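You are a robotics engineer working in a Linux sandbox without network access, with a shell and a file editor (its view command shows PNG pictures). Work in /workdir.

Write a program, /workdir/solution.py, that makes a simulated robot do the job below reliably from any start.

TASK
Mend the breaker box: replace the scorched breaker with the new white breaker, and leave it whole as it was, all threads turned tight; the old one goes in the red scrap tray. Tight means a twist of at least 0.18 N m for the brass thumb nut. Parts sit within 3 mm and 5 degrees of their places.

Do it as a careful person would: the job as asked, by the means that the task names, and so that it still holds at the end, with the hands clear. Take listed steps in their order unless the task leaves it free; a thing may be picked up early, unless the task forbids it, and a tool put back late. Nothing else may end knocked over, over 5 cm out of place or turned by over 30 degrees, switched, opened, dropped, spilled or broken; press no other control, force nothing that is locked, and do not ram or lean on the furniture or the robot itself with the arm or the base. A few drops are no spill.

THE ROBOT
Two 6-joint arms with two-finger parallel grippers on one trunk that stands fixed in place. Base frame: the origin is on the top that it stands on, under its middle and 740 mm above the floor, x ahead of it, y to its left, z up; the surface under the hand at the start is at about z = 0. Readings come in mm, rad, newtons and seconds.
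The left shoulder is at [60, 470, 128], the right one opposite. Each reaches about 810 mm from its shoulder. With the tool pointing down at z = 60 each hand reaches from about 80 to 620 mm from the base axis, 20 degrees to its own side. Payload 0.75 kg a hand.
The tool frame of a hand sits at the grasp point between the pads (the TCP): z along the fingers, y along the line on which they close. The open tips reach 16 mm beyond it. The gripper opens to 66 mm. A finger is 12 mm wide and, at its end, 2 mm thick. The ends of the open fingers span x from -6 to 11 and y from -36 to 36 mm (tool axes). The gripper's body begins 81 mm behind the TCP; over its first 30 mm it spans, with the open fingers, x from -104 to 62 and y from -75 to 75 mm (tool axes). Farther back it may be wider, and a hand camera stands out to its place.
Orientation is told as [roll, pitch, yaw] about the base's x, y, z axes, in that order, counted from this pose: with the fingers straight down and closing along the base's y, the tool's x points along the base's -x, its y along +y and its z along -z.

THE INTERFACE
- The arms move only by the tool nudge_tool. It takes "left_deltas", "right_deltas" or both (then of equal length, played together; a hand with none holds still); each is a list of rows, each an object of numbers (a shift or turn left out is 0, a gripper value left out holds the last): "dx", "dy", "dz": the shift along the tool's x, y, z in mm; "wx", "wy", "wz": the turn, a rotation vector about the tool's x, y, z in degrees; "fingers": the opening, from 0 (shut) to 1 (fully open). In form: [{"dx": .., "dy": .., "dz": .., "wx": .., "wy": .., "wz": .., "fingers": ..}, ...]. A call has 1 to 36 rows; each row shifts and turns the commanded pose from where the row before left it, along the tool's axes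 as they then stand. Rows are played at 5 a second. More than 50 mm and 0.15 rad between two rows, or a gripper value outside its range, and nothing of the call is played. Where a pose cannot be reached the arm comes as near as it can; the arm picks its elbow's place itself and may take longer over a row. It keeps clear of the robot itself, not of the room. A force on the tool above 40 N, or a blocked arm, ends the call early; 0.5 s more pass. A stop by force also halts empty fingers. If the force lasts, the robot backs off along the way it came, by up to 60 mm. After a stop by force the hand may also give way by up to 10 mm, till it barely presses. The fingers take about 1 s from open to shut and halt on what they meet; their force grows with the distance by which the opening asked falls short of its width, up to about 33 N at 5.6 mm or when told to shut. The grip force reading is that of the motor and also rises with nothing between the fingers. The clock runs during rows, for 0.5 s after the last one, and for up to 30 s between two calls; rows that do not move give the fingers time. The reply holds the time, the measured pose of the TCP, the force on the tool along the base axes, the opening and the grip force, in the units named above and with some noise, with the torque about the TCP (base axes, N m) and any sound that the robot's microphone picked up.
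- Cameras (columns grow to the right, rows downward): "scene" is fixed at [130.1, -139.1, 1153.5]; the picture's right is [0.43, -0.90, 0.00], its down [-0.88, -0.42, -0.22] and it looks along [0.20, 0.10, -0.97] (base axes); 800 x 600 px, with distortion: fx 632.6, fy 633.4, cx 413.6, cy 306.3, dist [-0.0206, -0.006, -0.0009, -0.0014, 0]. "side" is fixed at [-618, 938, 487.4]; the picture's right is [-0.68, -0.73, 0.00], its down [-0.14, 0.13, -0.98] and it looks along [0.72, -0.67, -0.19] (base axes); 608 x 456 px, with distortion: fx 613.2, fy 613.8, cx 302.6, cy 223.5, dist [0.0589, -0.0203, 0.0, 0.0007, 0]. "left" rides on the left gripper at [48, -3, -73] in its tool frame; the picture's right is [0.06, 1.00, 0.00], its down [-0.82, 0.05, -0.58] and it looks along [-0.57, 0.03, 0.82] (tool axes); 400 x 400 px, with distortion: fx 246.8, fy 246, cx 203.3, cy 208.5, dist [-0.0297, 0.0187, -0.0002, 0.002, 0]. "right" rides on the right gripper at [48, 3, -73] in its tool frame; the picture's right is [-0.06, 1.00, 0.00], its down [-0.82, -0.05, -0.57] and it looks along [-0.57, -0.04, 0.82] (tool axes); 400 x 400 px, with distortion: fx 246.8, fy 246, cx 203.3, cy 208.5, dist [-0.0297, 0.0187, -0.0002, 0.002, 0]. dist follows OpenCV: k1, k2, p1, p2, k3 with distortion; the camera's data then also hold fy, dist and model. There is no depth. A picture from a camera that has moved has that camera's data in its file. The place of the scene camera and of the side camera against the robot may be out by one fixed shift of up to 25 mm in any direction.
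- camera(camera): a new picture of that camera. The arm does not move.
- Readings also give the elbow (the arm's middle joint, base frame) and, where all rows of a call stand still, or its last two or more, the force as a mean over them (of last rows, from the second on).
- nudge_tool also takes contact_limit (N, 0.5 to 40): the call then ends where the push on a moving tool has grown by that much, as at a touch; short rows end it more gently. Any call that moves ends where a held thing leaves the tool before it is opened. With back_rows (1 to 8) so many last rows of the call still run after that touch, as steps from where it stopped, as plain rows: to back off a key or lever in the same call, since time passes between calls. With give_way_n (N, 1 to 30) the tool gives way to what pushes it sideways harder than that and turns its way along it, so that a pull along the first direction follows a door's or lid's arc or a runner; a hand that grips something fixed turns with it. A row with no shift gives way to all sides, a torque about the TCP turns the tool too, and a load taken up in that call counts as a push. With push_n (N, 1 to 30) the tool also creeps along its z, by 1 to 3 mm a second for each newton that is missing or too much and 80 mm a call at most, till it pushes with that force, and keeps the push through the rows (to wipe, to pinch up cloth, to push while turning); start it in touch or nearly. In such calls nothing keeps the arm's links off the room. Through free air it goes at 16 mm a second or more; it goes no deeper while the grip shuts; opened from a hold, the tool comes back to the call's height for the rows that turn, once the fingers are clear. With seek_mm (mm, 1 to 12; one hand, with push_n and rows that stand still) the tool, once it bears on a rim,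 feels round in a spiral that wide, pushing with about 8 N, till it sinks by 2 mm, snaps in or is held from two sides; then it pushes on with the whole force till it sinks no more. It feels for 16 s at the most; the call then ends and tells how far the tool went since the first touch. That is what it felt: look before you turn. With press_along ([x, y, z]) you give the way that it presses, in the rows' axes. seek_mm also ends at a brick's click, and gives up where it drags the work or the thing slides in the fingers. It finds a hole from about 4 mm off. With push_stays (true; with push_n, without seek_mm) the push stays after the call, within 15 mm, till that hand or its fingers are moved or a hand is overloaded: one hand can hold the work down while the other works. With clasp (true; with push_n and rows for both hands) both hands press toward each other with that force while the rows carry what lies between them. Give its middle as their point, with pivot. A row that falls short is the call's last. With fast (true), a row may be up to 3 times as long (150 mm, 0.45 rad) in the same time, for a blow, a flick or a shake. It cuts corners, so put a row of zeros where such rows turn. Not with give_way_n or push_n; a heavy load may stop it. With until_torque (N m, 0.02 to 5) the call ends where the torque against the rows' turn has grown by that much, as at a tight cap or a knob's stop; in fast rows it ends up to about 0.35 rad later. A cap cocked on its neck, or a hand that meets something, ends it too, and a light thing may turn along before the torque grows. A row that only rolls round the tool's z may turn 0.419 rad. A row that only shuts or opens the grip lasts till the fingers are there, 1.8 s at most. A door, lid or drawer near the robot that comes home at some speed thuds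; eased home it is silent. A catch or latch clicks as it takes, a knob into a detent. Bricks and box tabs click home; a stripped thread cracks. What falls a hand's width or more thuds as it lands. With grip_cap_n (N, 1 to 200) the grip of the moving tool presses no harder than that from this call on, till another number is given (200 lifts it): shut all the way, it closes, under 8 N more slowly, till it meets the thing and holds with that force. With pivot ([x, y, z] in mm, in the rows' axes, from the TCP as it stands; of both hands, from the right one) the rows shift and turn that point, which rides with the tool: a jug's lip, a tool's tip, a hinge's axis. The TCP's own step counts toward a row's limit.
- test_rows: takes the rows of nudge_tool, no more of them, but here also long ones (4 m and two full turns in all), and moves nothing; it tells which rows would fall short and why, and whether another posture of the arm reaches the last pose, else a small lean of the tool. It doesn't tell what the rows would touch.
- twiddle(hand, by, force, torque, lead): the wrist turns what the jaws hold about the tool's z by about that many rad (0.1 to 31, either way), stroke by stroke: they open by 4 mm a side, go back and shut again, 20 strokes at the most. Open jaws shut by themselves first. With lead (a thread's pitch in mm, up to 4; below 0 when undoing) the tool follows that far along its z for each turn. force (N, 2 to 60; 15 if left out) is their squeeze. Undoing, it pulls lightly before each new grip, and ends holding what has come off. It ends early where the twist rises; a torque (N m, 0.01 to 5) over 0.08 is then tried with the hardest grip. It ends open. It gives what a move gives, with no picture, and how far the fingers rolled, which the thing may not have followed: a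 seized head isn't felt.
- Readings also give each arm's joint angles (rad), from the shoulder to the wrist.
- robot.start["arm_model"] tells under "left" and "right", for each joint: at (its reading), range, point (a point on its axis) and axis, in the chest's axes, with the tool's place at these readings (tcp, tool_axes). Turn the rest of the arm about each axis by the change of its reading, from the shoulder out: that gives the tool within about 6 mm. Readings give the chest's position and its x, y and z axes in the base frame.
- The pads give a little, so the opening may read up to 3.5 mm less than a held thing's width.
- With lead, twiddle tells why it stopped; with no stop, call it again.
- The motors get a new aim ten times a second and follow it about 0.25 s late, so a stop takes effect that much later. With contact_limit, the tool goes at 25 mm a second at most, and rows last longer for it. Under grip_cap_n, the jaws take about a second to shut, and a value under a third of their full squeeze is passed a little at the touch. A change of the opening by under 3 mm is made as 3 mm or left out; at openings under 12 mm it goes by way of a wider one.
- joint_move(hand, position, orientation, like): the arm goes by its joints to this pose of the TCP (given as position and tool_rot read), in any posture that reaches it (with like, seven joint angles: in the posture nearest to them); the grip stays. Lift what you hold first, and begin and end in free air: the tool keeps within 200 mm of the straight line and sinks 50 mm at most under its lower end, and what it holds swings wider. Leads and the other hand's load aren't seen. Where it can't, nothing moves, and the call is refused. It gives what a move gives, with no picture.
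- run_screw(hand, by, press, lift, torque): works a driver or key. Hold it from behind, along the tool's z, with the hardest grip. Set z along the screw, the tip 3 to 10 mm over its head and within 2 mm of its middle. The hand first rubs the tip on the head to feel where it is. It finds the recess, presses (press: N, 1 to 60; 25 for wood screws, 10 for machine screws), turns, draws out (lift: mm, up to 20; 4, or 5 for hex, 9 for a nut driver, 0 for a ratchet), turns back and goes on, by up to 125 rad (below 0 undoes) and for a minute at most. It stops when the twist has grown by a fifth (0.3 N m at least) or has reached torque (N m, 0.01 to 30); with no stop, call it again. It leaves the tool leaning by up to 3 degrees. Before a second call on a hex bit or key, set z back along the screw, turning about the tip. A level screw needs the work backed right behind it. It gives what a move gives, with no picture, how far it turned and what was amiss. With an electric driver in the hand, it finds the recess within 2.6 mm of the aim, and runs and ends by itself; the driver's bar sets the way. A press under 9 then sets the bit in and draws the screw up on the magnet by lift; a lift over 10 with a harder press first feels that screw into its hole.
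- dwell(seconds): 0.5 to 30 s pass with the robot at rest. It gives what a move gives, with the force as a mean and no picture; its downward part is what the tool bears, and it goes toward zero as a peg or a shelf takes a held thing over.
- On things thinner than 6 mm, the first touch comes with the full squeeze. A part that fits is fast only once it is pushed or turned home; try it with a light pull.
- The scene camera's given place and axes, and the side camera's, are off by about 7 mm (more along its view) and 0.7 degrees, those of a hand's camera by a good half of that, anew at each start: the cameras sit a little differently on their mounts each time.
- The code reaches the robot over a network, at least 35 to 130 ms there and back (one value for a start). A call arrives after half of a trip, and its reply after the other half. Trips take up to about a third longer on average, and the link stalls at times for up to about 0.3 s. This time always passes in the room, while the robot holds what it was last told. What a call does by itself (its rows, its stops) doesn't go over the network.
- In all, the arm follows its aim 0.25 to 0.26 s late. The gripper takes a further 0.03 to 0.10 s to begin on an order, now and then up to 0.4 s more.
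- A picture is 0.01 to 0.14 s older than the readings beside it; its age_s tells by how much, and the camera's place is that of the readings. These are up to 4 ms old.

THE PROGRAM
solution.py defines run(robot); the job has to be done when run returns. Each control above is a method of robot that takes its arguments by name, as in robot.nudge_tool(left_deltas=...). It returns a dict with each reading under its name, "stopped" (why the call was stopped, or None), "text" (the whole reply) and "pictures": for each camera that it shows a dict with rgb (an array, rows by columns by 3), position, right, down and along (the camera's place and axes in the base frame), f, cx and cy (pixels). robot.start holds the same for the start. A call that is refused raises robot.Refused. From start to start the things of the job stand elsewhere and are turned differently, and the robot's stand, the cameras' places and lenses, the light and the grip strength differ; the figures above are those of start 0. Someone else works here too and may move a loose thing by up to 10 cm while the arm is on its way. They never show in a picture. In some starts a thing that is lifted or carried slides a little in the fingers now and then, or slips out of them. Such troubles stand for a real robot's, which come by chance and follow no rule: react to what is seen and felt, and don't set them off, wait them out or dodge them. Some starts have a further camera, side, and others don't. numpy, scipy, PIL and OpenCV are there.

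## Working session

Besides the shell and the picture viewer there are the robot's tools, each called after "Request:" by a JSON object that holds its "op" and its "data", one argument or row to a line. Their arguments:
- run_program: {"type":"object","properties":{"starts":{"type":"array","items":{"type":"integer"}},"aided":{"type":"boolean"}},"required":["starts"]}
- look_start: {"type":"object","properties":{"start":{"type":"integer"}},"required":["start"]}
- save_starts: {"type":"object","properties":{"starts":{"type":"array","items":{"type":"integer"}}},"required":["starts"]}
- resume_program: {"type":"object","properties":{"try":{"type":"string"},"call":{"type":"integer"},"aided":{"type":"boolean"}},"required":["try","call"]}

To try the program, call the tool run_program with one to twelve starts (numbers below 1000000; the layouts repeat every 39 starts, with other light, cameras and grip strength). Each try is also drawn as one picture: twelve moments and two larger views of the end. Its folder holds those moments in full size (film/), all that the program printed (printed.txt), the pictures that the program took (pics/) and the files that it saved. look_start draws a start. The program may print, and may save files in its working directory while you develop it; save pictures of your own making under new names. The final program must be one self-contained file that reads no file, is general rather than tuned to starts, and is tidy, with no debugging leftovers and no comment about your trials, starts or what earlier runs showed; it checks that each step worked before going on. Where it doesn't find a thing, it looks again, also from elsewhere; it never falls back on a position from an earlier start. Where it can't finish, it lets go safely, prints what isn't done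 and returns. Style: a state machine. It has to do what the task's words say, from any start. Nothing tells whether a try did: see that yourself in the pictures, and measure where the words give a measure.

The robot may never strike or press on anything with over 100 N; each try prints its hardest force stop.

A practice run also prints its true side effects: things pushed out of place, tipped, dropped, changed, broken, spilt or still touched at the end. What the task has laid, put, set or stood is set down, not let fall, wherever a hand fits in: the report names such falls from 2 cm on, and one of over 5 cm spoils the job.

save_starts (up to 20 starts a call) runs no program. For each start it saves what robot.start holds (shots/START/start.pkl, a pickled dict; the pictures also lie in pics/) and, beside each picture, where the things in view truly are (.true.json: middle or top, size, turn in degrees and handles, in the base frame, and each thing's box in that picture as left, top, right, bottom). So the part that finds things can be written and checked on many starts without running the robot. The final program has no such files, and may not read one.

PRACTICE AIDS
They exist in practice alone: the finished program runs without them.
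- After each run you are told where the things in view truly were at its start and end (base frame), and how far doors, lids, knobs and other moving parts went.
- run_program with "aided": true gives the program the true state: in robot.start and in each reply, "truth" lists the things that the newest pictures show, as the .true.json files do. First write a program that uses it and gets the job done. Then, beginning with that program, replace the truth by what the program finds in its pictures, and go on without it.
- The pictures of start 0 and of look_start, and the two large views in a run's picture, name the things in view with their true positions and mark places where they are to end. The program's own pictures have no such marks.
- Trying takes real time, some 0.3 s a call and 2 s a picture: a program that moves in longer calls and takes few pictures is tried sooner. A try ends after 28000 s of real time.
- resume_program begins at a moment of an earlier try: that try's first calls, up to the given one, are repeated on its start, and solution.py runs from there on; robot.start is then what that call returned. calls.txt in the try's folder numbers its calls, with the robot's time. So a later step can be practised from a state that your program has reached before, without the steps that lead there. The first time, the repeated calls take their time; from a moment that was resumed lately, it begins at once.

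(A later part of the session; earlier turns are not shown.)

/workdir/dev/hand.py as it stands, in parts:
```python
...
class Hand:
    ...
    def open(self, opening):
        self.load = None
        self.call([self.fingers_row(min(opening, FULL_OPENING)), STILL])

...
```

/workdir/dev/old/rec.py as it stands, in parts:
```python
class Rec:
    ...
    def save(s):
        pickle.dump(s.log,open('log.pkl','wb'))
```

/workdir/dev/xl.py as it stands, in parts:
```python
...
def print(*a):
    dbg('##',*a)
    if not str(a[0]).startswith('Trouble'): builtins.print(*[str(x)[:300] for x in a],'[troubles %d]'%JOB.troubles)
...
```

Request:
{"op": "run_program", "data": {
  "starts": [224,225,226,227,228,229,230,231,232,233,234,235],
  "aided": false
}}

```text
start 224: the program ran to its end; ended at 1396 s after 894 calls; force stops 0; side effects: none; picture: runs/044_start224/film.png
truly, at the start (base frame, mm): grey breaker cover middle [318.0, -45.0, 67.0], turned -90.0 degrees; grey main switch middle [318.0, -9.0, 57.0], turned -90.0 degrees; new white breaker middle [454.0, -68.0, 49.0], turned 65.0 degrees; cream lighting breaker middle [318.0, -81.0, 57.0], turned -90.0 degrees; orange busbar middle [349.0, -45.0, 70.0], turned -90.0 degrees; brass thumb nut middle [318.0, 36.0, 81.0], turned -90.0 degrees; brass thumb nut middle [318.0, -126.0, 81.0], turned -90.0 degrees; scorched breaker middle [318.0, -45.0, 57.0], turned -90.0 degrees; red scrap tray inside top [309.0, -251.0, 16.0], turned -17.0 degrees; wooden breaker case middle [318.0, -45.0, 51.0], turned -90.0 degrees; red scrap tray middle [309.0, -251.0, 30.0], turned -17.0 degrees; teal kit board middle [358.0, -45.0, 19.0], turned -90.0 degrees; breaker box leaflet middle [636.0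, -320.0, 133.0], turned -90.0 degrees; fuse board leaflet middle [636.0, 120.0, 133.0], turned -90.0 degrees
truly, at the end (base frame, mm): grey breaker cover middle [318.0, -44.0, 67.0], turned -90.0 degrees; grey main switch middle [317.0, -9.0, 57.0], turned -90.0 degrees; new white breaker middle [317.0, -45.0, 57.0], turned -90.0 degrees; cream lighting breaker middle [317.0, -81.0, 57.0], turned -90.0 degrees; orange busbar middle [348.0, -45.0, 70.0], turned -90.0 degrees; brass thumb nut middle [317.0, 36.0, 81.0], turned 144.0 degrees; brass thumb nut middle [317.0, -126.0, 81.0], turned 30.0 degrees; scorched breaker middle [306.0, -253.0, 53.0], turned -89.0 degrees; red scrap tray inside top [309.0, -251.0, 16.0], turned -17.0 degrees; red scrap tray middle [309.0, -251.0, 30.0], turned -17.0 degrees; breaker box leaflet middle [636.0, -320.0, 133.0], turned -90.0 degrees; stock carton middle [100.0, -770.0, 440.0], turned -180.0 degrees; 6 A stock carton lid middle [100.0, -763.0, 472.0], turned to -0.0 degrees (shut 0.0, open 170.0)
truly, parts that move: 6 A stock carton lid turns from 0 (shut) to 170 (open) degrees: -0 at the start, -0 to -0 on the way, -0 at the end
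Trouble: the left hand was stopped: stopped in row 7 (left hand): the held thing left the tool; the commanded pose is now the measured one.
The breaker box is mended.

start 225: the program ran to its end; ended at 1290 s after 895 calls; force stops 0; side effects: none; picture: runs/044_start225/film.png
truly, at the start (base frame, mm): grey breaker cover middle [318.0, -45.0, 67.0], turned -90.0 degrees; grey main switch middle [318.0, -9.0, 57.0], turned -90.0 degrees; new white breaker middle [443.0, -154.0, 49.0], turned 24.0 degrees; cream lighting breaker middle [318.0, -81.0, 57.0], turned -90.0 degrees; orange busbar middle [349.0, -45.0, 70.0], turned -90.0 degrees; brass thumb nut middle [318.0, 36.0, 81.0], turned -90.0 degrees; brass thumb nut middle [318.0, -126.0, 81.0], turned -90.0 degrees; scorched breaker middle [318.0, -45.0, 57.0], turned -90.0 degrees; red scrap tray inside top [428.0, -365.0, 16.0], turned -90.0 degrees; wooden breaker case middle [318.0, -45.0, 51.0], turned -90.0 degrees; teal kit board middle [358.0, -45.0, 19.0], turned -90.0 degrees; red scrap tray middle [428.0, -365.0, 30.0], turned -90.0 degrees; breaker box leaflet middle [636.0, -320.0, 133.0], turned -90.0 degrees; fuse board leaflet middle [636.0, 120.0, 133.0], turned -90.0 degrees
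truly, at the end (base frame, mm): grey breaker cover middle [318.0, -43.0, 67.0], turned -90.0 degrees; grey main switch middle [317.0, -8.0, 57.0], turned -89.0 degrees; new white breaker middle [317.0, -44.0, 57.0], turned -89.0 degrees; cream lighting breaker middle [318.0, -80.0, 57.0], turned -89.0 degrees; orange busbar middle [349.0, -43.0, 70.0], turned -89.0 degrees; brass thumb nut middle [317.0, 37.0, 81.0], turned -70.0 degrees; brass thumb nut middle [318.0, -125.0, 81.0], turned -20.0 degrees; scorched breaker middle [429.0, -366.0, 53.0], turned -90.0 degrees; red scrap tray inside top [428.0, -364.0, 16.0], turned -90.0 degrees; red scrap tray middle [428.0, -364.0, 30.0], turned -90.0 degrees; breaker box leaflet middle [636.0, -320.0, 133.0], turned -90.0 degrees
The breaker box is mended.

start 226: the program ran to its end; ended at 1197 s after 862 calls; force stops 0; side effects: none; picture: runs/044_start226/film.png
truly, at the start (base frame, mm): grey breaker cover middle [318.0, -45.0, 67.0], turned -90.0 degrees; grey main switch middle [318.0, -9.0, 57.0], turned -90.0 degrees; new white breaker middle [384.0, -231.0, 49.0], turned -35.0 degrees; cream lighting breaker middle [318.0, -81.0, 57.0], turned -90.0 degrees; orange busbar middle [349.0, -45.0, 70.0], turned -90.0 degrees; brass thumb nut middle [318.0, 36.0, 81.0], turned -90.0 degrees; brass thumb nut middle [318.0, -126.0, 81.0], turned -90.0 degrees; scorched breaker middle [318.0, -45.0, 57.0], turned -90.0 degrees; red scrap tray inside top [428.0, -365.0, 16.0], turned -90.0 degrees; green t-shirt middle [276.0, 507.0, 29.0], its own corners (two of the hem, then the upper outer ends) [[191.0, 506.0, 6.0], [274.0, 474.0, 18.0], [254.0, 607.0, 5.0], [261.0, 433.0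, 5.0]], the middle of its top edge [343.0, 594.0, 7.0], 19% lying open; blue wash tub middle [404.0, 510.0, 25.0], turned -90.0 degrees; red scrap tray middle [428.0, -365.0, 30.0], turned -90.0 degrees; grey t-shirt middle [496.0, 507.0, 29.0], its own corners (two of the hem, then the upper outer ends) [[411.0, 506.0, 6.0], [494.0, 474.0, 18.0], [474.0, 607.0, 5.0], [481.0, 433.0, 5.0]], the middle of its top edge [563.0, 594.0, 7.0], 19% lying open; wooden breaker case middle [318.0, -45.0, 51.0], turned -90.0 degrees; teal kit board middle [358.0, -45.0, 19.0], turned -90.0 degrees; breaker box leaflet middle [636.0, -320.0, 133.0], turned -90.0 degrees
truly, at the end (base frame, mm): grey breaker cover middle [318.0, -44.0, 67.0], turned -90.0 degrees; grey main switch middle [317.0, -8.0, 57.0], turned -90.0 degrees; new white breaker middle [317.0, -44.0, 57.0], turned -90.0 degrees; cream lighting breaker middle [317.0, -80.0, 57.0], turned -90.0 degrees; orange busbar middle [348.0, -44.0, 70.0], turned -90.0 degrees; brass thumb nut middle [317.0, 37.0, 81.0], turned -33.0 degrees; brass thumb nut middle [317.0, -125.0, 81.0], turned -11.0 degrees; scorched breaker middle [425.0, -364.0, 53.0], turned -90.0 degrees; red scrap tray inside top [428.0, -365.0, 16.0], turned -90.0 degrees; red scrap tray middle [428.0, -365.0, 30.0], turned -90.0 degrees; breaker box leaflet middle [636.0, -320.0, 133.0], turned -90.0 degrees; stock carton middle [100.0, -770.0, 440.0], turned -180.0 degrees
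Trouble: the left thumb nut is not where it was.
The breaker box is mended.

start 227: the program ran to its end; ended at 1284 s after 925 calls; force stops 0; side effects: none; picture: runs/044_start227/film.png
truly, at the start (base frame, mm): grey breaker cover middle [318.0, -45.0, 67.0], turned -90.0 degrees; grey main switch middle [318.0, -9.0, 57.0], turned -90.0 degrees; new white breaker middle [428.0, -126.0, 49.0], turned -168.0 degrees; cream lighting breaker middle [318.0, -81.0, 57.0], turned -90.0 degrees; orange busbar middle [349.0, -45.0, 70.0], turned -90.0 degrees; brass thumb nut middle [318.0, 36.0, 81.0], turned -90.0 degrees; brass thumb nut middle [318.0, -126.0, 81.0], turned -90.0 degrees; scorched breaker middle [318.0, -45.0, 57.0], turned -90.0 degrees; red scrap tray inside top [428.0, -365.0, 16.0], turned -90.0 degrees; wooden breaker case middle [318.0, -45.0, 51.0], turned -90.0 degrees; teal kit board middle [358.0, -45.0, 19.0], turned -90.0 degrees; red scrap tray middle [428.0, -365.0, 30.0], turned -90.0 degrees; breaker box leaflet middle [636.0, -320.0, 133.0], turned -90.0 degrees; fuse board leaflet middle [636.0, 120.0, 133.0], turned -90.0 degrees
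truly, at the end (base frame, mm): grey breaker cover middle [318.0, -45.0, 67.0], turned -90.0 degrees; grey main switch middle [317.0, -9.0, 57.0], turned -90.0 degrees; new white breaker middle [317.0, -46.0, 57.0], turned -90.0 degrees; cream lighting breaker middle [317.0, -82.0, 57.0], turned -90.0 degrees; orange busbar middle [348.0, -46.0, 70.0], turned -90.0 degrees; brass thumb nut middle [317.0, 35.0, 81.0], turned -42.0 degrees; brass thumb nut middle [317.0, -127.0, 81.0], turned -52.0 degrees; scorched breaker middle [426.0, -365.0, 53.0], turned -90.0 degrees; red scrap tray inside top [428.0, -366.0, 16.0], turned -90.0 degrees; green t-shirt middle [277.0, 507.0, 29.0], its own corners (two of the hem, then the upper outer ends) [[191.0, 506.0, 6.0], [275.0, 474.0, 18.0], [254.0, 606.0, 5.0], [261.0, 433.0, 5.0]], the middle of its top edge [343.0, 594.0, 7.0], 19% lying open; blue wash tub middle [404.0, 510.0, 25.0], turned -90.0 degrees; red scrap tray middle [428.0, -366.0, 30.0], turned -90.0 degrees; grey t-shirt middle [497.0, 507.0, 29.0], its own corners (two of the hem, then the upper outer ends) [[411.0, 506.0, 6.0], [495.0, 474.0, 18.0], [474.0, 606.0, 5.0], [481.0, 433.0, 5.0]], the middle of its top edge [563.0, 594.0, 7.0], 19% lying open; breaker box leaflet middle [636.0, -320.0, 133.0], turned -90.0 degrees
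The breaker box is mended.

start 228: the program ran to its end; ended at 1199 s after 806 calls; force stops 0; side effects: none; picture: runs/044_start228/film.png
truly, at the start (base frame, mm): grey breaker cover middle [318.0, -95.0, 67.0], turned -90.0 degrees; grey main switch middle [318.0, -59.0, 57.0], turned -90.0 degrees; new white breaker middle [266.0, -237.0, 49.0], turned 84.0 degrees; cream lighting breaker middle [318.0, -131.0, 57.0], turned -90.0 degrees; orange busbar middle [349.0, -95.0, 70.0], turned -90.0 degrees; brass thumb nut middle [318.0, -14.0, 81.0], turned -90.0 degrees; brass thumb nut middle [318.0, -176.0, 81.0], turned -90.0 degrees; scorched breaker middle [318.0, -95.0, 57.0], turned -90.0 degrees; red scrap tray inside top [397.0, -308.0, 16.0], turned -168.0 degrees; wooden breaker case middle [318.0, -95.0, 51.0], turned -90.0 degrees; teal kit board middle [358.0, -95.0, 19.0], turned -90.0 degrees; red scrap tray middle [397.0, -308.0, 30.0], turned -168.0 degrees; fuse board leaflet middle [636.0, 70.0, 133.0], turned -90.0 degrees; breaker box leaflet middle [636.0, -370.0, 133.0], turned -90.0 degrees
truly, at the end (base frame, mm): grey breaker cover middle [317.0, -96.0, 67.0], turned -90.0 degrees; grey main switch middle [317.0, -60.0, 57.0], turned -90.0 degrees; new white breaker middle [317.0, -96.0, 57.0], turned -90.0 degrees; cream lighting breaker middle [317.0, -132.0, 57.0], turned -90.0 degrees; orange busbar middle [348.0, -96.0, 70.0], turned -90.0 degrees; brass thumb nut middle [317.0, -15.0, 81.0], turned 152.0 degrees; brass thumb nut middle [317.0, -177.0, 81.0], turned 59.0 degrees; scorched breaker middle [397.0, -310.0, 53.0], turned -90.0 degrees; red scrap tray inside top [397.0, -308.0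, 16.0], turned -168.0 degrees; green t-shirt middle [276.0, 457.0, 29.0], its own corners (two of the hem, then the upper outer ends) [[191.0, 456.0, 6.0], [274.0, 424.0, 18.0], [254.0, 557.0, 5.0], [261.0, 383.0, 5.0]], the middle of its top edge [343.0, 544.0, 7.0], 19% lying open; blue wash tub middle [404.0, 460.0, 25.0], turned -90.0 degrees; red scrap tray middle [397.0, -308.0, 30.0], turned -168.0 degrees; grey t-shirt middle [496.0, 457.0, 29.0], its own corners (two of the hem, then the upper outer ends) [[411.0, 456.0, 6.0], [494.0, 424.0, 18.0], [474.0, 557.0, 5.0], [481.0, 383.0, 5.0]], the middle of its top edge [563.0, 544.0, 7.0], 19% lying open; breaker box leaflet middle [636.0, -370.0, 133.0], turned -90.0 degrees; wooden breaker case middle [317.0, -96.0, 51.0], turned -90.0 degrees
The breaker box is mended.

start 229: the program ran to its end; ended at 1169 s after 834 calls; force stops 0; side effects: none; picture: runs/044_start229/film.png
truly, at the start (base frame, mm): grey breaker cover middle [318.0, -45.0, 67.0], turned -90.0 degrees; grey main switch middle [318.0, -9.0, 57.0], turned -90.0 degrees; new white breaker middle [407.0, -213.0, 49.0], turned 37.0 degrees; cream lighting breaker middle [318.0, -81.0, 57.0], turned -90.0 degrees; orange busbar middle [349.0, -45.0, 70.0], turned -90.0 degrees; brass thumb nut middle [318.0, 36.0, 81.0], turned -90.0 degrees; brass thumb nut middle [318.0, -126.0, 81.0], turned -90.0 degrees; scorched breaker middle [318.0, -45.0, 57.0], turned -90.0 degrees; red scrap tray inside top [428.0, -365.0, 16.0], turned -90.0 degrees; wooden breaker case middle [318.0, -45.0, 51.0], turned -90.0 degrees; teal kit board middle [358.0, -45.0, 19.0], turned -90.0 degrees; red scrap tray middle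 [428.0, -365.0, 30.0], turned -90.0 degrees; breaker box leaflet middle [636.0, -320.0, 133.0], turned -90.0 degrees; fuse board leaflet middle [636.0, 120.0, 133.0], turned -90.0 degrees
truly, at the end (base frame, mm): grey breaker cover middle [318.0, -43.0, 67.0], turned -90.0 degrees; grey main switch middle [317.0, -8.0, 57.0], turned -90.0 degrees; new white breaker middle [317.0, -44.0, 57.0], turned -90.0 degrees; cream lighting breaker middle [318.0, -80.0, 57.0], turned -90.0 degrees; orange busbar middle [349.0, -44.0, 70.0], turned -89.0 degrees; brass thumb nut middle [317.0, 37.0, 81.0], turned -60.0 degrees; brass thumb nut middle [318.0, -125.0, 81.0], turned -14.0 degrees; scorched breaker middle [423.0, -363.0, 53.0], turned -90.0 degrees; red scrap tray middle [428.0, -365.0, 30.0], turned -90.0 degrees; breaker box leaflet middle [636.0, -320.0, 133.0], turned -90.0 degrees; stock carton middle [100.0, -770.0, 440.0], turned -180.0 degrees
The breaker box is mended.

start 230: the program ran to its end; ended at 1179 s after 876 calls; force stops 0; side effects: none; picture: runs/044_start230/film.png
truly, at the start (base frame, mm): grey breaker cover middle [318.0, -45.0, 67.0], turned -90.0 degrees; grey main switch middle [318.0, -9.0, 57.0], turned -90.0 degrees; new white breaker middle [460.0, -67.0, 49.0], turned 37.0 degrees; cream lighting breaker middle [318.0, -81.0, 57.0], turned -90.0 degrees; orange busbar middle [349.0, -45.0, 70.0], turned -90.0 degrees; brass thumb nut middle [318.0, 36.0, 81.0], turned -90.0 degrees; brass thumb nut middle [318.0, -126.0, 81.0], turned -90.0 degrees; scorched breaker middle [318.0, -45.0, 57.0], turned -90.0 degrees; red scrap tray inside top [324.0, -267.0, 16.0], turned -27.0 degrees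; wooden breaker case middle [318.0, -45.0, 51.0], turned -90.0 degrees; red scrap tray middle [324.0, -267.0, 30.0], turned -27.0 degrees; teal kit board middle [358.0, -45.0, 19.0], turned -90.0 degrees; breaker box leaflet middle [636.0, -320.0, 133.0], turned -90.0 degrees; fuse board leaflet middle [636.0, 120.0, 133.0], turned -90.0 degrees
truly, at the end (base frame, mm): grey breaker cover middle [318.0, -45.0, 67.0], turned -89.0 degrees; grey main switch middle [317.0, -8.0, 57.0], turned -89.0 degrees; new white breaker middle [317.0, -44.0, 57.0], turned -89.0 degrees; cream lighting breaker middle [318.0, -80.0, 57.0], turned -89.0 degrees; orange busbar middle [349.0, -44.0, 70.0], turned -89.0 degrees; brass thumb nut middle [316.0, 37.0, 81.0], turned -8.0 degrees; brass thumb nut middle [318.0, -125.0, 81.0], turned -7.0 degrees; scorched breaker middle [324.0, -270.0, 53.0], turned -90.0 degrees; red scrap tray inside top [324.0, -267.0, 16.0], turned -27.0 degrees; blue wash tub middle [404.0, 510.0, 25.0], turned -90.0 degrees; red scrap tray middle [324.0, -267.0, 30.0], turned -27.0 degrees; breaker box leaflet middle [636.0, -320.0, 133.0], turned -90.0 degrees
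The breaker box is mended.

start 231: the program ran to its end; ended at 1167 s after 840 calls; force stops 0; side effects: none; picture: runs/044_start231/film.png
truly, at the start (base frame, mm): grey breaker cover middle [318.0, -45.0, 67.0], turned -90.0 degrees; grey main switch middle [318.0, -9.0, 57.0], turned -90.0 degrees; new white breaker middle [290.0, -239.0, 49.0], turned 145.0 degrees; cream lighting breaker middle [318.0, -81.0, 57.0], turned -90.0 degrees; orange busbar middle [349.0, -45.0, 70.0], turned -90.0 degrees; brass thumb nut middle [318.0, 36.0, 81.0], turned -90.0 degrees; brass thumb nut middle [318.0, -126.0, 81.0], turned -90.0 degrees; scorched breaker middle [318.0, -45.0, 57.0], turned -90.0 degrees; red scrap tray inside top [428.0, -365.0, 16.0], turned -90.0 degrees; wooden breaker case middle [318.0, -45.0, 51.0], turned -90.0 degrees; teal kit board middle [358.0, -45.0, 19.0], turned -90.0 degrees; red scrap tray middle [428.0, -365.0, 30.0], turned -90.0 degrees; breaker box leaflet middle [636.0, -320.0, 133.0], turned -90.0 degrees; fuse board leaflet middle [636.0, 120.0, 133.0], turned -90.0 degrees
truly, at the end (base frame, mm): grey breaker cover middle [318.0, -44.0, 67.0], turned -90.0 degrees; grey main switch middle [317.0, -8.0, 57.0], turned -90.0 degrees; new white breaker middle [317.0, -44.0, 57.0], turned -90.0 degrees; cream lighting breaker middle [317.0, -80.0, 57.0], turned -90.0 degrees; orange busbar middle [348.0, -44.0, 70.0], turned -89.0 degrees; brass thumb nut middle [317.0, 37.0, 81.0], turned -30.0 degrees; brass thumb nut middle [317.0, -125.0, 81.0], turned 1.0 degrees; scorched breaker middle [427.0, -365.0, 53.0], turned -89.0 degrees; green t-shirt middle [276.0, 507.0, 29.0], its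 own corners (two of the hem, then the upper outer ends) [[191.0, 506.0, 6.0], [274.0, 474.0, 18.0], [254.0, 607.0, 5.0], [261.0, 433.0, 5.0]], the middle of its top edge [343.0, 594.0, 7.0], 19% lying open; red scrap tray middle [428.0, -365.0, 30.0], turned -90.0 degrees; blue wash tub middle [404.0, 510.0, 25.0], turned -90.0 degrees; grey t-shirt middle [496.0, 507.0, 29.0], its own corners (two of the hem, then the upper outer ends) [[411.0, 506.0, 6.0], [494.0, 474.0, 18.0], [474.0, 607.0, 5.0], [481.0, 433.0, 5.0]], the middle of its top edge [563.0, 594.0, 7.0], 19% lying open; breaker box leaflet middle [636.0, -320.0, 133.0], turned -90.0 degrees
The breaker box is mended.

start 232: the program ran to its end; ended at 1196 s after 821 calls; force stops 0; side effects: none; picture: runs/044_start232/film.png
truly, at the start (base frame, mm): grey breaker cover middle [318.0, -45.0, 67.0], turned -90.0 degrees; grey main switch middle [318.0, -9.0, 57.0], turned -90.0 degrees; new white breaker middle [355.0, -226.0, 49.0], turned -177.0 degrees; cream lighting breaker middle [318.0, -81.0, 57.0], turned -90.0 degrees; orange busbar middle [349.0, -45.0, 70.0], turned -90.0 degrees; brass thumb nut middle [318.0, 36.0, 81.0], turned -90.0 degrees; brass thumb nut middle [318.0, -126.0, 81.0], turned -90.0 degrees; scorched breaker middle [318.0, -45.0, 57.0], turned -90.0 degrees; red scrap tray inside top [428.0, -365.0, 16.0], turned -90.0 degrees; red scrap tray middle [428.0, -365.0, 30.0], turned -90.0 degrees; blue wash tub middle [404.0, 510.0, 25.0], turned -90.0 degrees; grey t-shirt middle [497.0, 507.0, 29.0], its own corners (two of the hem, then the upper outer ends) [[411.0, 506.0, 6.0], [495.0, 474.0, 18.0], [474.0, 606.0, 5.0], [481.0,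 433.0, 5.0]], the middle of its top edge [563.0, 594.0, 7.0], 19% lying open; green t-shirt middle [277.0, 507.0, 29.0], its own corners (two of the hem, then the upper outer ends) [[191.0, 506.0, 6.0], [275.0, 474.0, 18.0], [254.0, 606.0, 5.0], [261.0, 433.0, 5.0]], the middle of its top edge [343.0, 594.0, 7.0], 19% lying open; breaker box leaflet middle [636.0, -320.0, 133.0], turned -90.0 degrees; wooden breaker case middle [318.0, -45.0, 51.0], turned -90.0 degrees; teal kit board middle [358.0, -45.0, 19.0], turned -90.0 degrees
truly, at the end (base frame, mm): grey breaker cover middle [317.0, -44.0, 67.0], turned -90.0 degrees; grey main switch middle [317.0, -8.0, 57.0], turned -89.0 degrees; new white breaker middle [317.0, -44.0, 57.0], turned -89.0 degrees; cream lighting breaker middle [318.0, -80.0, 57.0], turned -89.0 degrees; orange busbar middle [349.0, -44.0, 70.0], turned -90.0 degrees; brass thumb nut middle [317.0, 37.0, 81.0], turned -57.0 degrees; brass thumb nut middle [318.0, -125.0, 81.0], turned -50.0 degrees; scorched breaker middle [428.0, -360.0, 53.0], turned -89.0 degrees; red scrap tray inside top [428.0, -365.0, 16.0], turned -90.0 degrees; green t-shirt middle [277.0, 507.0, 29.0], its own corners (two of the hem, then the upper outer ends) [[191.0, 506.0, 6.0], [275.0, 474.0, 18.0], [254.0, 606.0, 5.0], [261.0, 433.0, 5.0]], the middle of its top edge [343.0, 594.0, 7.0], 19% lying open; blue wash tub middle [404.0, 510.0, 25.0], turned -90.0 degrees; red scrap tray middle [428.0, -365.0, 30.0], turned -90.0 degrees; grey t-shirt middle [497.0, 507.0, 29.0], its own corners (two of the hem, then the upper outer ends) [[411.0, 506.0, 6.0], [495.0, 474.0, 18.0], [474.0, 606.0, 5.0], [481.0, 433.0, 5.0]], the middle of its top edge [563.0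, 594.0, 7.0], 19% lying open; breaker box leaflet middle [636.0, -320.0, 133.0], turned -90.0 degrees
The breaker box is mended.

start 233: the program ran to its end; ended at 1257 s after 846 calls; force stops 0; side effects: none; picture: runs/044_start233/film.png
truly, at the start (base frame, mm): grey breaker cover middle [318.0, -45.0, 67.0], turned -90.0 degrees; grey main switch middle [318.0, -9.0, 57.0], turned -90.0 degrees; new white breaker middle [476.0, -200.0, 49.0], turned 28.0 degrees; cream lighting breaker middle [318.0, -81.0, 57.0], turned -90.0 degrees; orange busbar middle [349.0, -45.0, 70.0], turned -90.0 degrees; brass thumb nut middle [318.0, 36.0, 81.0], turned -90.0 degrees; brass thumb nut middle [318.0, -126.0, 81.0], turned -90.0 degrees; scorched breaker middle [318.0, -45.0, 57.0], turned -90.0 degrees; red scrap tray inside top [428.0, -365.0, 16.0], turned -90.0 degrees; wooden breaker case middle [318.0, -45.0, 51.0], turned -90.0 degrees; teal kit board middle [358.0, -45.0, 19.0], turned -90.0 degrees; red scrap tray middle [428.0, -365.0, 30.0], turned -90.0 degrees; breaker box leaflet middle [636.0, -320.0, 133.0], turned -90.0 degrees; fuse board leaflet middle [636.0, 120.0, 133.0], turned -90.0 degrees
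truly, at the end (base frame, mm): grey breaker cover middle [318.0, -45.0, 67.0], turned -90.0 degrees; grey main switch middle [317.0, -9.0, 57.0], turned -90.0 degrees; new white breaker middle [317.0, -45.0, 57.0], turned -90.0 degrees; cream lighting breaker middle [318.0, -81.0, 57.0], turned -89.0 degrees; orange busbar middle [349.0, -45.0, 70.0], turned -89.0 degrees; brass thumb nut middle [317.0, 36.0, 81.0], turned -66.0 degrees; brass thumb nut middle [318.0, -126.0, 81.0], turned -31.0 degrees; scorched breaker middle [427.0, -363.0, 53.0], turned -90.0 degrees; blue wash tub middle [404.0, 510.0, 25.0], turned -90.0 degrees; red scrap tray middle [428.0, -365.0, 30.0], turned -90.0 degrees; breaker box leaflet middle [636.0, -320.0, 133.0], turned -90.0 degrees
The breaker box is mended.

start 234: the program ran to its end; ended at 1277 s after 931 calls; force stops 0; side effects: none; picture: runs/044_start234/film.png
truly, at the start (base frame, mm): grey breaker cover middle [318.0, -45.0, 67.0], turned -90.0 degrees; grey main switch middle [318.0, -9.0, 57.0], turned -90.0 degrees; new white breaker middle [267.0, -203.0, 49.0], turned -163.0 degrees; cream lighting breaker middle [318.0, -81.0, 57.0], turned -90.0 degrees; orange busbar middle [349.0, -45.0, 70.0], turned -90.0 degrees; brass thumb nut middle [318.0, 36.0, 81.0], turned -90.0 degrees; brass thumb nut middle [318.0, -126.0, 81.0], turned -90.0 degrees; scorched breaker middle [318.0, -45.0, 57.0], turned -90.0 degrees; red scrap tray inside top [428.0, -365.0, 16.0], turned -90.0 degrees; blue wash tub middle [404.0, 510.0, 25.0], turned -90.0 degrees; grey t-shirt middle [497.0, 507.0, 29.0], its own corners (two of the hem, then the upper outer ends) [[411.0, 506.0, 6.0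], [495.0, 474.0, 18.0], [474.0, 606.0, 5.0], [481.0, 433.0, 5.0]], the middle of its top edge [563.0, 594.0, 7.0], 19% lying open; green t-shirt middle [277.0, 507.0, 29.0], its own corners (two of the hem, then the upper outer ends) [[191.0, 506.0, 6.0], [275.0, 474.0, 18.0], [254.0, 606.0, 5.0], [261.0, 433.0, 5.0]], the middle of its top edge [343.0, 594.0, 7.0], 19% lying open; red scrap tray middle [428.0, -365.0, 30.0], turned -90.0 degrees; wooden breaker case middle [318.0, -45.0, 51.0], turned -90.0 degrees; breaker box leaflet middle [636.0, -320.0, 133.0], turned -90.0 degrees; teal kit board middle [358.0, -45.0, 19.0], turned -90.0 degrees
truly, at the end (base frame, mm): grey breaker cover middle [318.0, -46.0, 67.0], turned -90.0 degrees; grey main switch middle [317.0, -10.0, 57.0], turned -90.0 degrees; new white breaker middle [317.0, -46.0, 57.0], turned -90.0 degrees; cream lighting breaker middle [317.0, -82.0, 57.0], turned -90.0 degrees; orange busbar middle [348.0, -46.0, 70.0], turned -90.0 degrees; brass thumb nut middle [317.0, 35.0, 81.0], turned -43.0 degrees; brass thumb nut middle [317.0, -127.0, 81.0], turned -34.0 degrees; scorched breaker middle [430.0, -367.0, 53.0], turned -90.0 degrees; red scrap tray inside top [428.0, -365.0, 16.0], turned -90.0 degrees; green t-shirt middle [277.0, 507.0, 29.0], its own corners (two of the hem, then the upper outer ends) [[191.0, 506.0, 6.0], [275.0, 474.0, 18.0], [254.0, 606.0, 5.0], [261.0, 433.0, 5.0]], the middle of its top edge [343.0, 594.0, 7.0], 19% lying open; blue wash tub middle [404.0, 510.0, 25.0], turned -90.0 degrees; red scrap tray middle [428.0, -365.0, 30.0], turned -90.0 degrees; grey t-shirt middle [497.0, 507.0, 29.0], its own corners (two of the hem, then the upper outer ends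) [[411.0, 506.0, 6.0], [495.0, 474.0, 18.0], [474.0, 606.0, 5.0], [481.0, 433.0, 5.0]], the middle of its top edge [563.0, 594.0, 7.0], 19% lying open; breaker box leaflet middle [636.0, -320.0, 133.0], turned -90.0 degrees
Trouble: the right hand was stopped: stopped in row 5 (right hand): the held thing left the tool; the commanded pose is now the measured one.
Trouble: the cover does not go into its place.
The breaker box is mended.

start 235: the program ran to its end; ended at 1223 s after 855 calls; force stops 0; side effects: none; picture: runs/044_start235/film.png
truly, at the start (base frame, mm): grey breaker cover middle [318.0, -45.0, 67.0], turned -90.0 degrees; grey main switch middle [318.0, -9.0, 57.0], turned -90.0 degrees; new white breaker middle [458.0, -241.0, 49.0], turned -109.0 degrees; cream lighting breaker middle [318.0, -81.0, 57.0], turned -90.0 degrees; orange busbar middle [349.0, -45.0, 70.0], turned -90.0 degrees; brass thumb nut middle [318.0, 36.0, 81.0], turned -90.0 degrees; brass thumb nut middle [318.0, -126.0, 81.0], turned -90.0 degrees; scorched breaker middle [318.0, -45.0, 57.0], turned -90.0 degrees; red scrap tray inside top [428.0, -365.0, 16.0], turned -90.0 degrees; wooden breaker case middle [318.0, -45.0, 51.0], turned -90.0 degrees; teal kit board middle [358.0, -45.0, 19.0], turned -90.0 degrees; red scrap tray middle [428.0, -365.0, 30.0], turned -90.0 degrees; fuse board leaflet middle [636.0, 120.0, 133.0], turned -90.0 degrees; breaker box leaflet middle [636.0, -320.0, 133.0], turned -90.0 degrees
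truly, at the end (base frame, mm): grey breaker cover middle [317.0, -46.0, 67.0], turned -90.0 degrees; grey main switch middle [317.0, -9.0, 57.0], turned -90.0 degrees; new white breaker middle [317.0, -45.0, 57.0], turned -90.0 degrees; cream lighting breaker middle [317.0, -81.0, 57.0], turned -90.0 degrees; orange busbar middle [348.0, -45.0, 70.0], turned -90.0 degrees; brass thumb nut middle [317.0, 36.0, 81.0], turned -28.0 degrees; brass thumb nut middle [317.0, -126.0, 81.0], turned -33.0 degrees; scorched breaker middle [424.0, -365.0, 53.0], turned -90.0 degrees; green t-shirt middle [276.0, 507.0, 29.0], its own corners (two of the hem, then the upper outer ends) [[191.0, 506.0, 6.0], [274.0, 474.0, 18.0], [254.0, 607.0, 5.0], [261.0, 433.0, 5.0]], the middle of its top edge [343.0, 594.0, 7.0], 19% lying open; blue wash tub middle [404.0, 510.0, 25.0], turned -90.0 degrees; red scrap tray middle [428.0, -365.0, 30.0], turned -90.0 degrees; grey t-shirt middle [496.0, 507.0, 29.0], its own corners (two of the hem, then the upper outer ends) [[411.0, 506.0, 6.0], [494.0, 474.0, 18.0], [474.0, 607.0, 5.0], [481.0, 433.0, 5.0]], the middle of its top edge [563.0, 594.0, 7.0], 19% lying open; breaker box leaflet middle [636.0, -320.0, 133.0], turned -90.0 degrees; stock carton middle [100.0, -770.0, 440.0], turned -180.0 degrees
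The breaker box is mended.
```

```bash
cd /workdir && md5sum solution.py && ls runs/044_start224 runs/044_start224/film | head -40; for s in 224 226 234; do echo "== $s"; cat runs/044_start$s/printed.txt; done; ls -d runs/*start{33,72,111,150,189} runs/*start{29,68,107,146,185} 2>/dev/null
```

```text
ea0fa332746139da640fa4ec7612d417  solution.py
runs/044_start224:
calls.txt
film
film.png
pics
printed.txt
solution.py

runs/044_start224/film:
00_0s.png
01_24s.png
02_72s.png
03_141s.png
04_201s.png
05_317s.png
06_465s.png
07_642s.png
08_834s.png
09_1027s.png
10_1203s.png
11_1396s.png
== 224
Trouble: the left hand was stopped: stopped in row 7 (left hand): the held thing left the tool; the commanded pose is now the measured one.
The breaker box is mended.
== 226
Trouble: the left thumb nut is not where it was.
The breaker box is mended.
== 234
Trouble: the right hand was stopped: stopped in row 5 (right hand): the held thing left the tool; the commanded pose is now the measured one.
Trouble: the cover does not go into its place.
The breaker box is mended.
runs/021_start33
runs/023_start29
runs/024_start29
runs/025_start72
runs/037_start146
runs/040_start150
```

View /workdir/runs/044_start234/film.png

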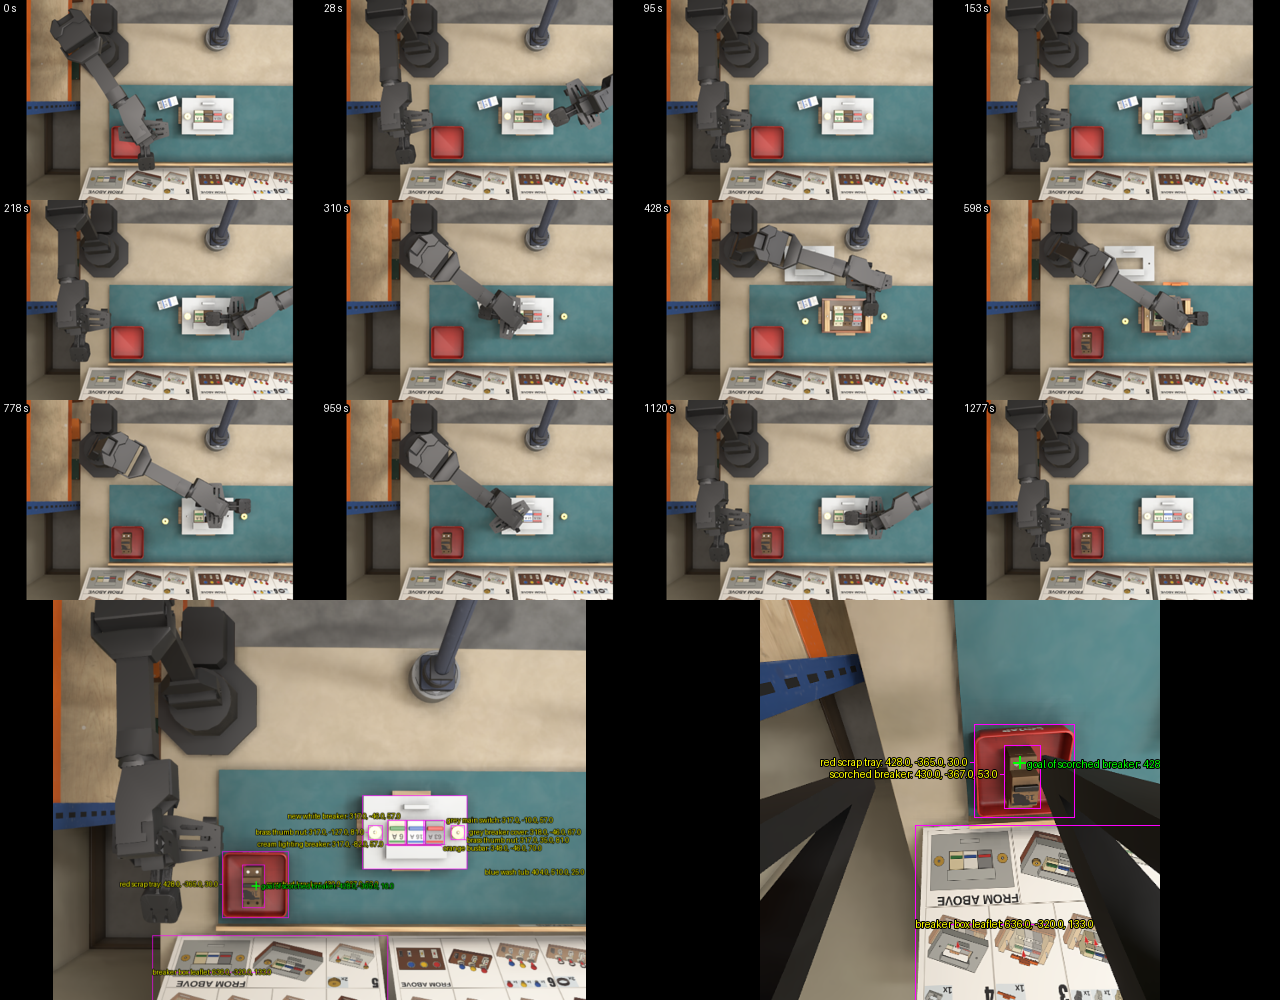

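View /workdir/runs/044_start224/film.png

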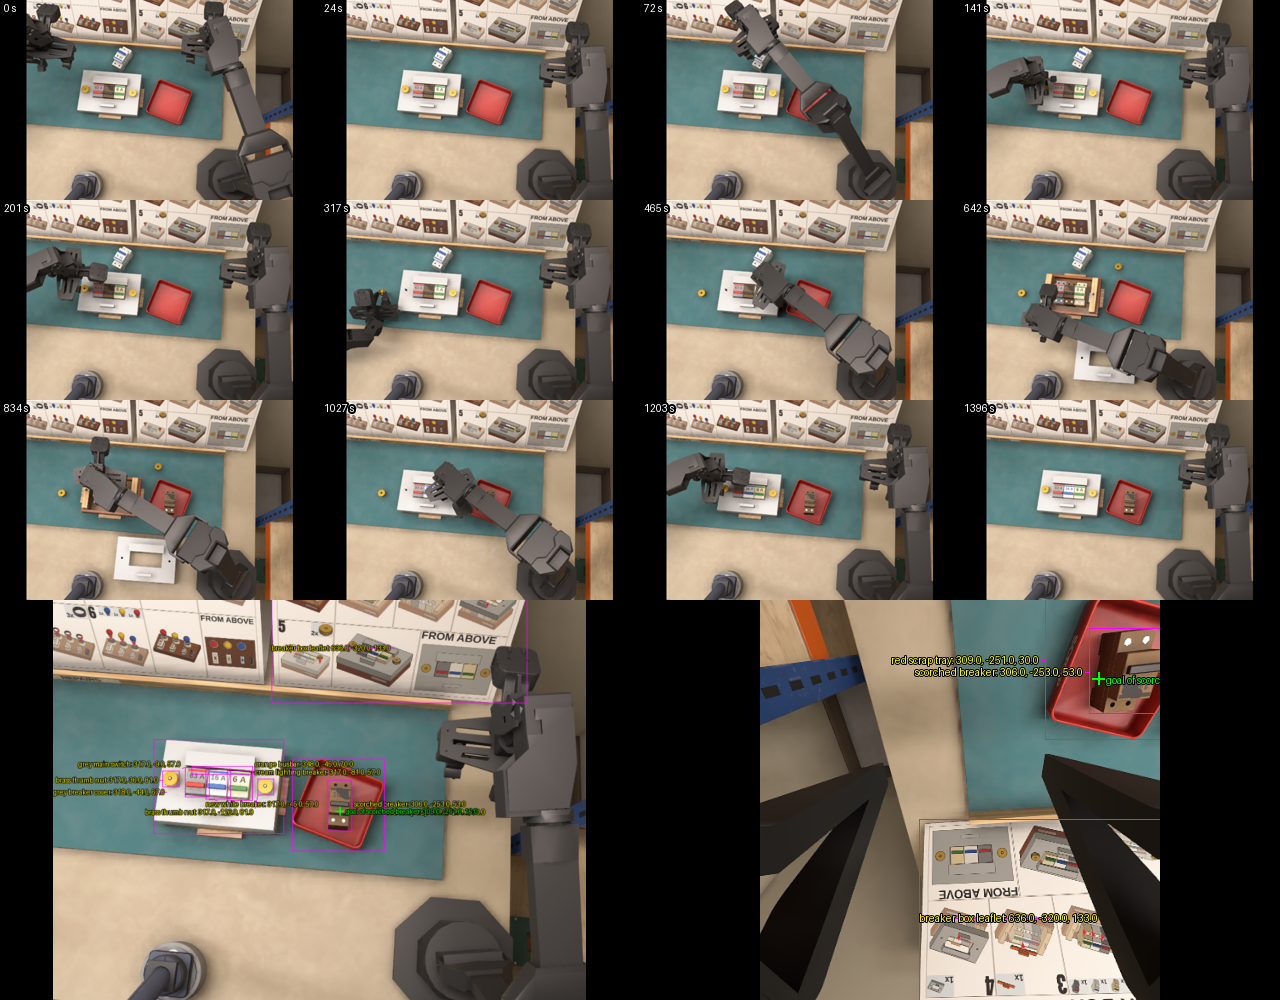

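```bash
cd /workdir && for s in 224 226 234; do ls runs/044_start$s/pics/*.png | wc -l; done; ls runs/044_start234/pics | head -6; head -5 runs/044_start234/calls.txt
python3 - <<'E'
import glob,os
from PIL import Image,ImageDraw
for s,(a,b) in ((234,(0,200)),(224,(0,48)),(226,(0,200))):
    fs=sorted(glob.glob(f'/workdir/runs/044_start{s}/pics/*.png'))[a:b]
    w=130; cols=14; rows=(len(fs)+cols-1)//cols
    im=Image.new('RGB',(cols*w,rows*w))
    for k,f in enumerate(fs):
        t=Image.open(f).convert('RGB').resize((w,w)); ImageDraw.Draw(t).text((2,2),os.path.basename(f)[:-4],fill=(255,0,255))
        im.paste(t,((k%cols)*w,(k//cols)*w))
    im.save(f'/workdir/tmp/sheet044_{s}.png'); print(s,im.size)
E
```

```text
150
137
144
000_left.json
000_left.png
000_right.json
000_right.png
000_scene.json
000_scene.png
1 3.0 s nudge_tool
2 4.8 s nudge_tool
3 6.5 s nudge_tool
4 7.3 s nudge_tool
5 7.4 s camera
234 (1820, 1430)
224 (1820, 520)
226 (1820, 1300)
```

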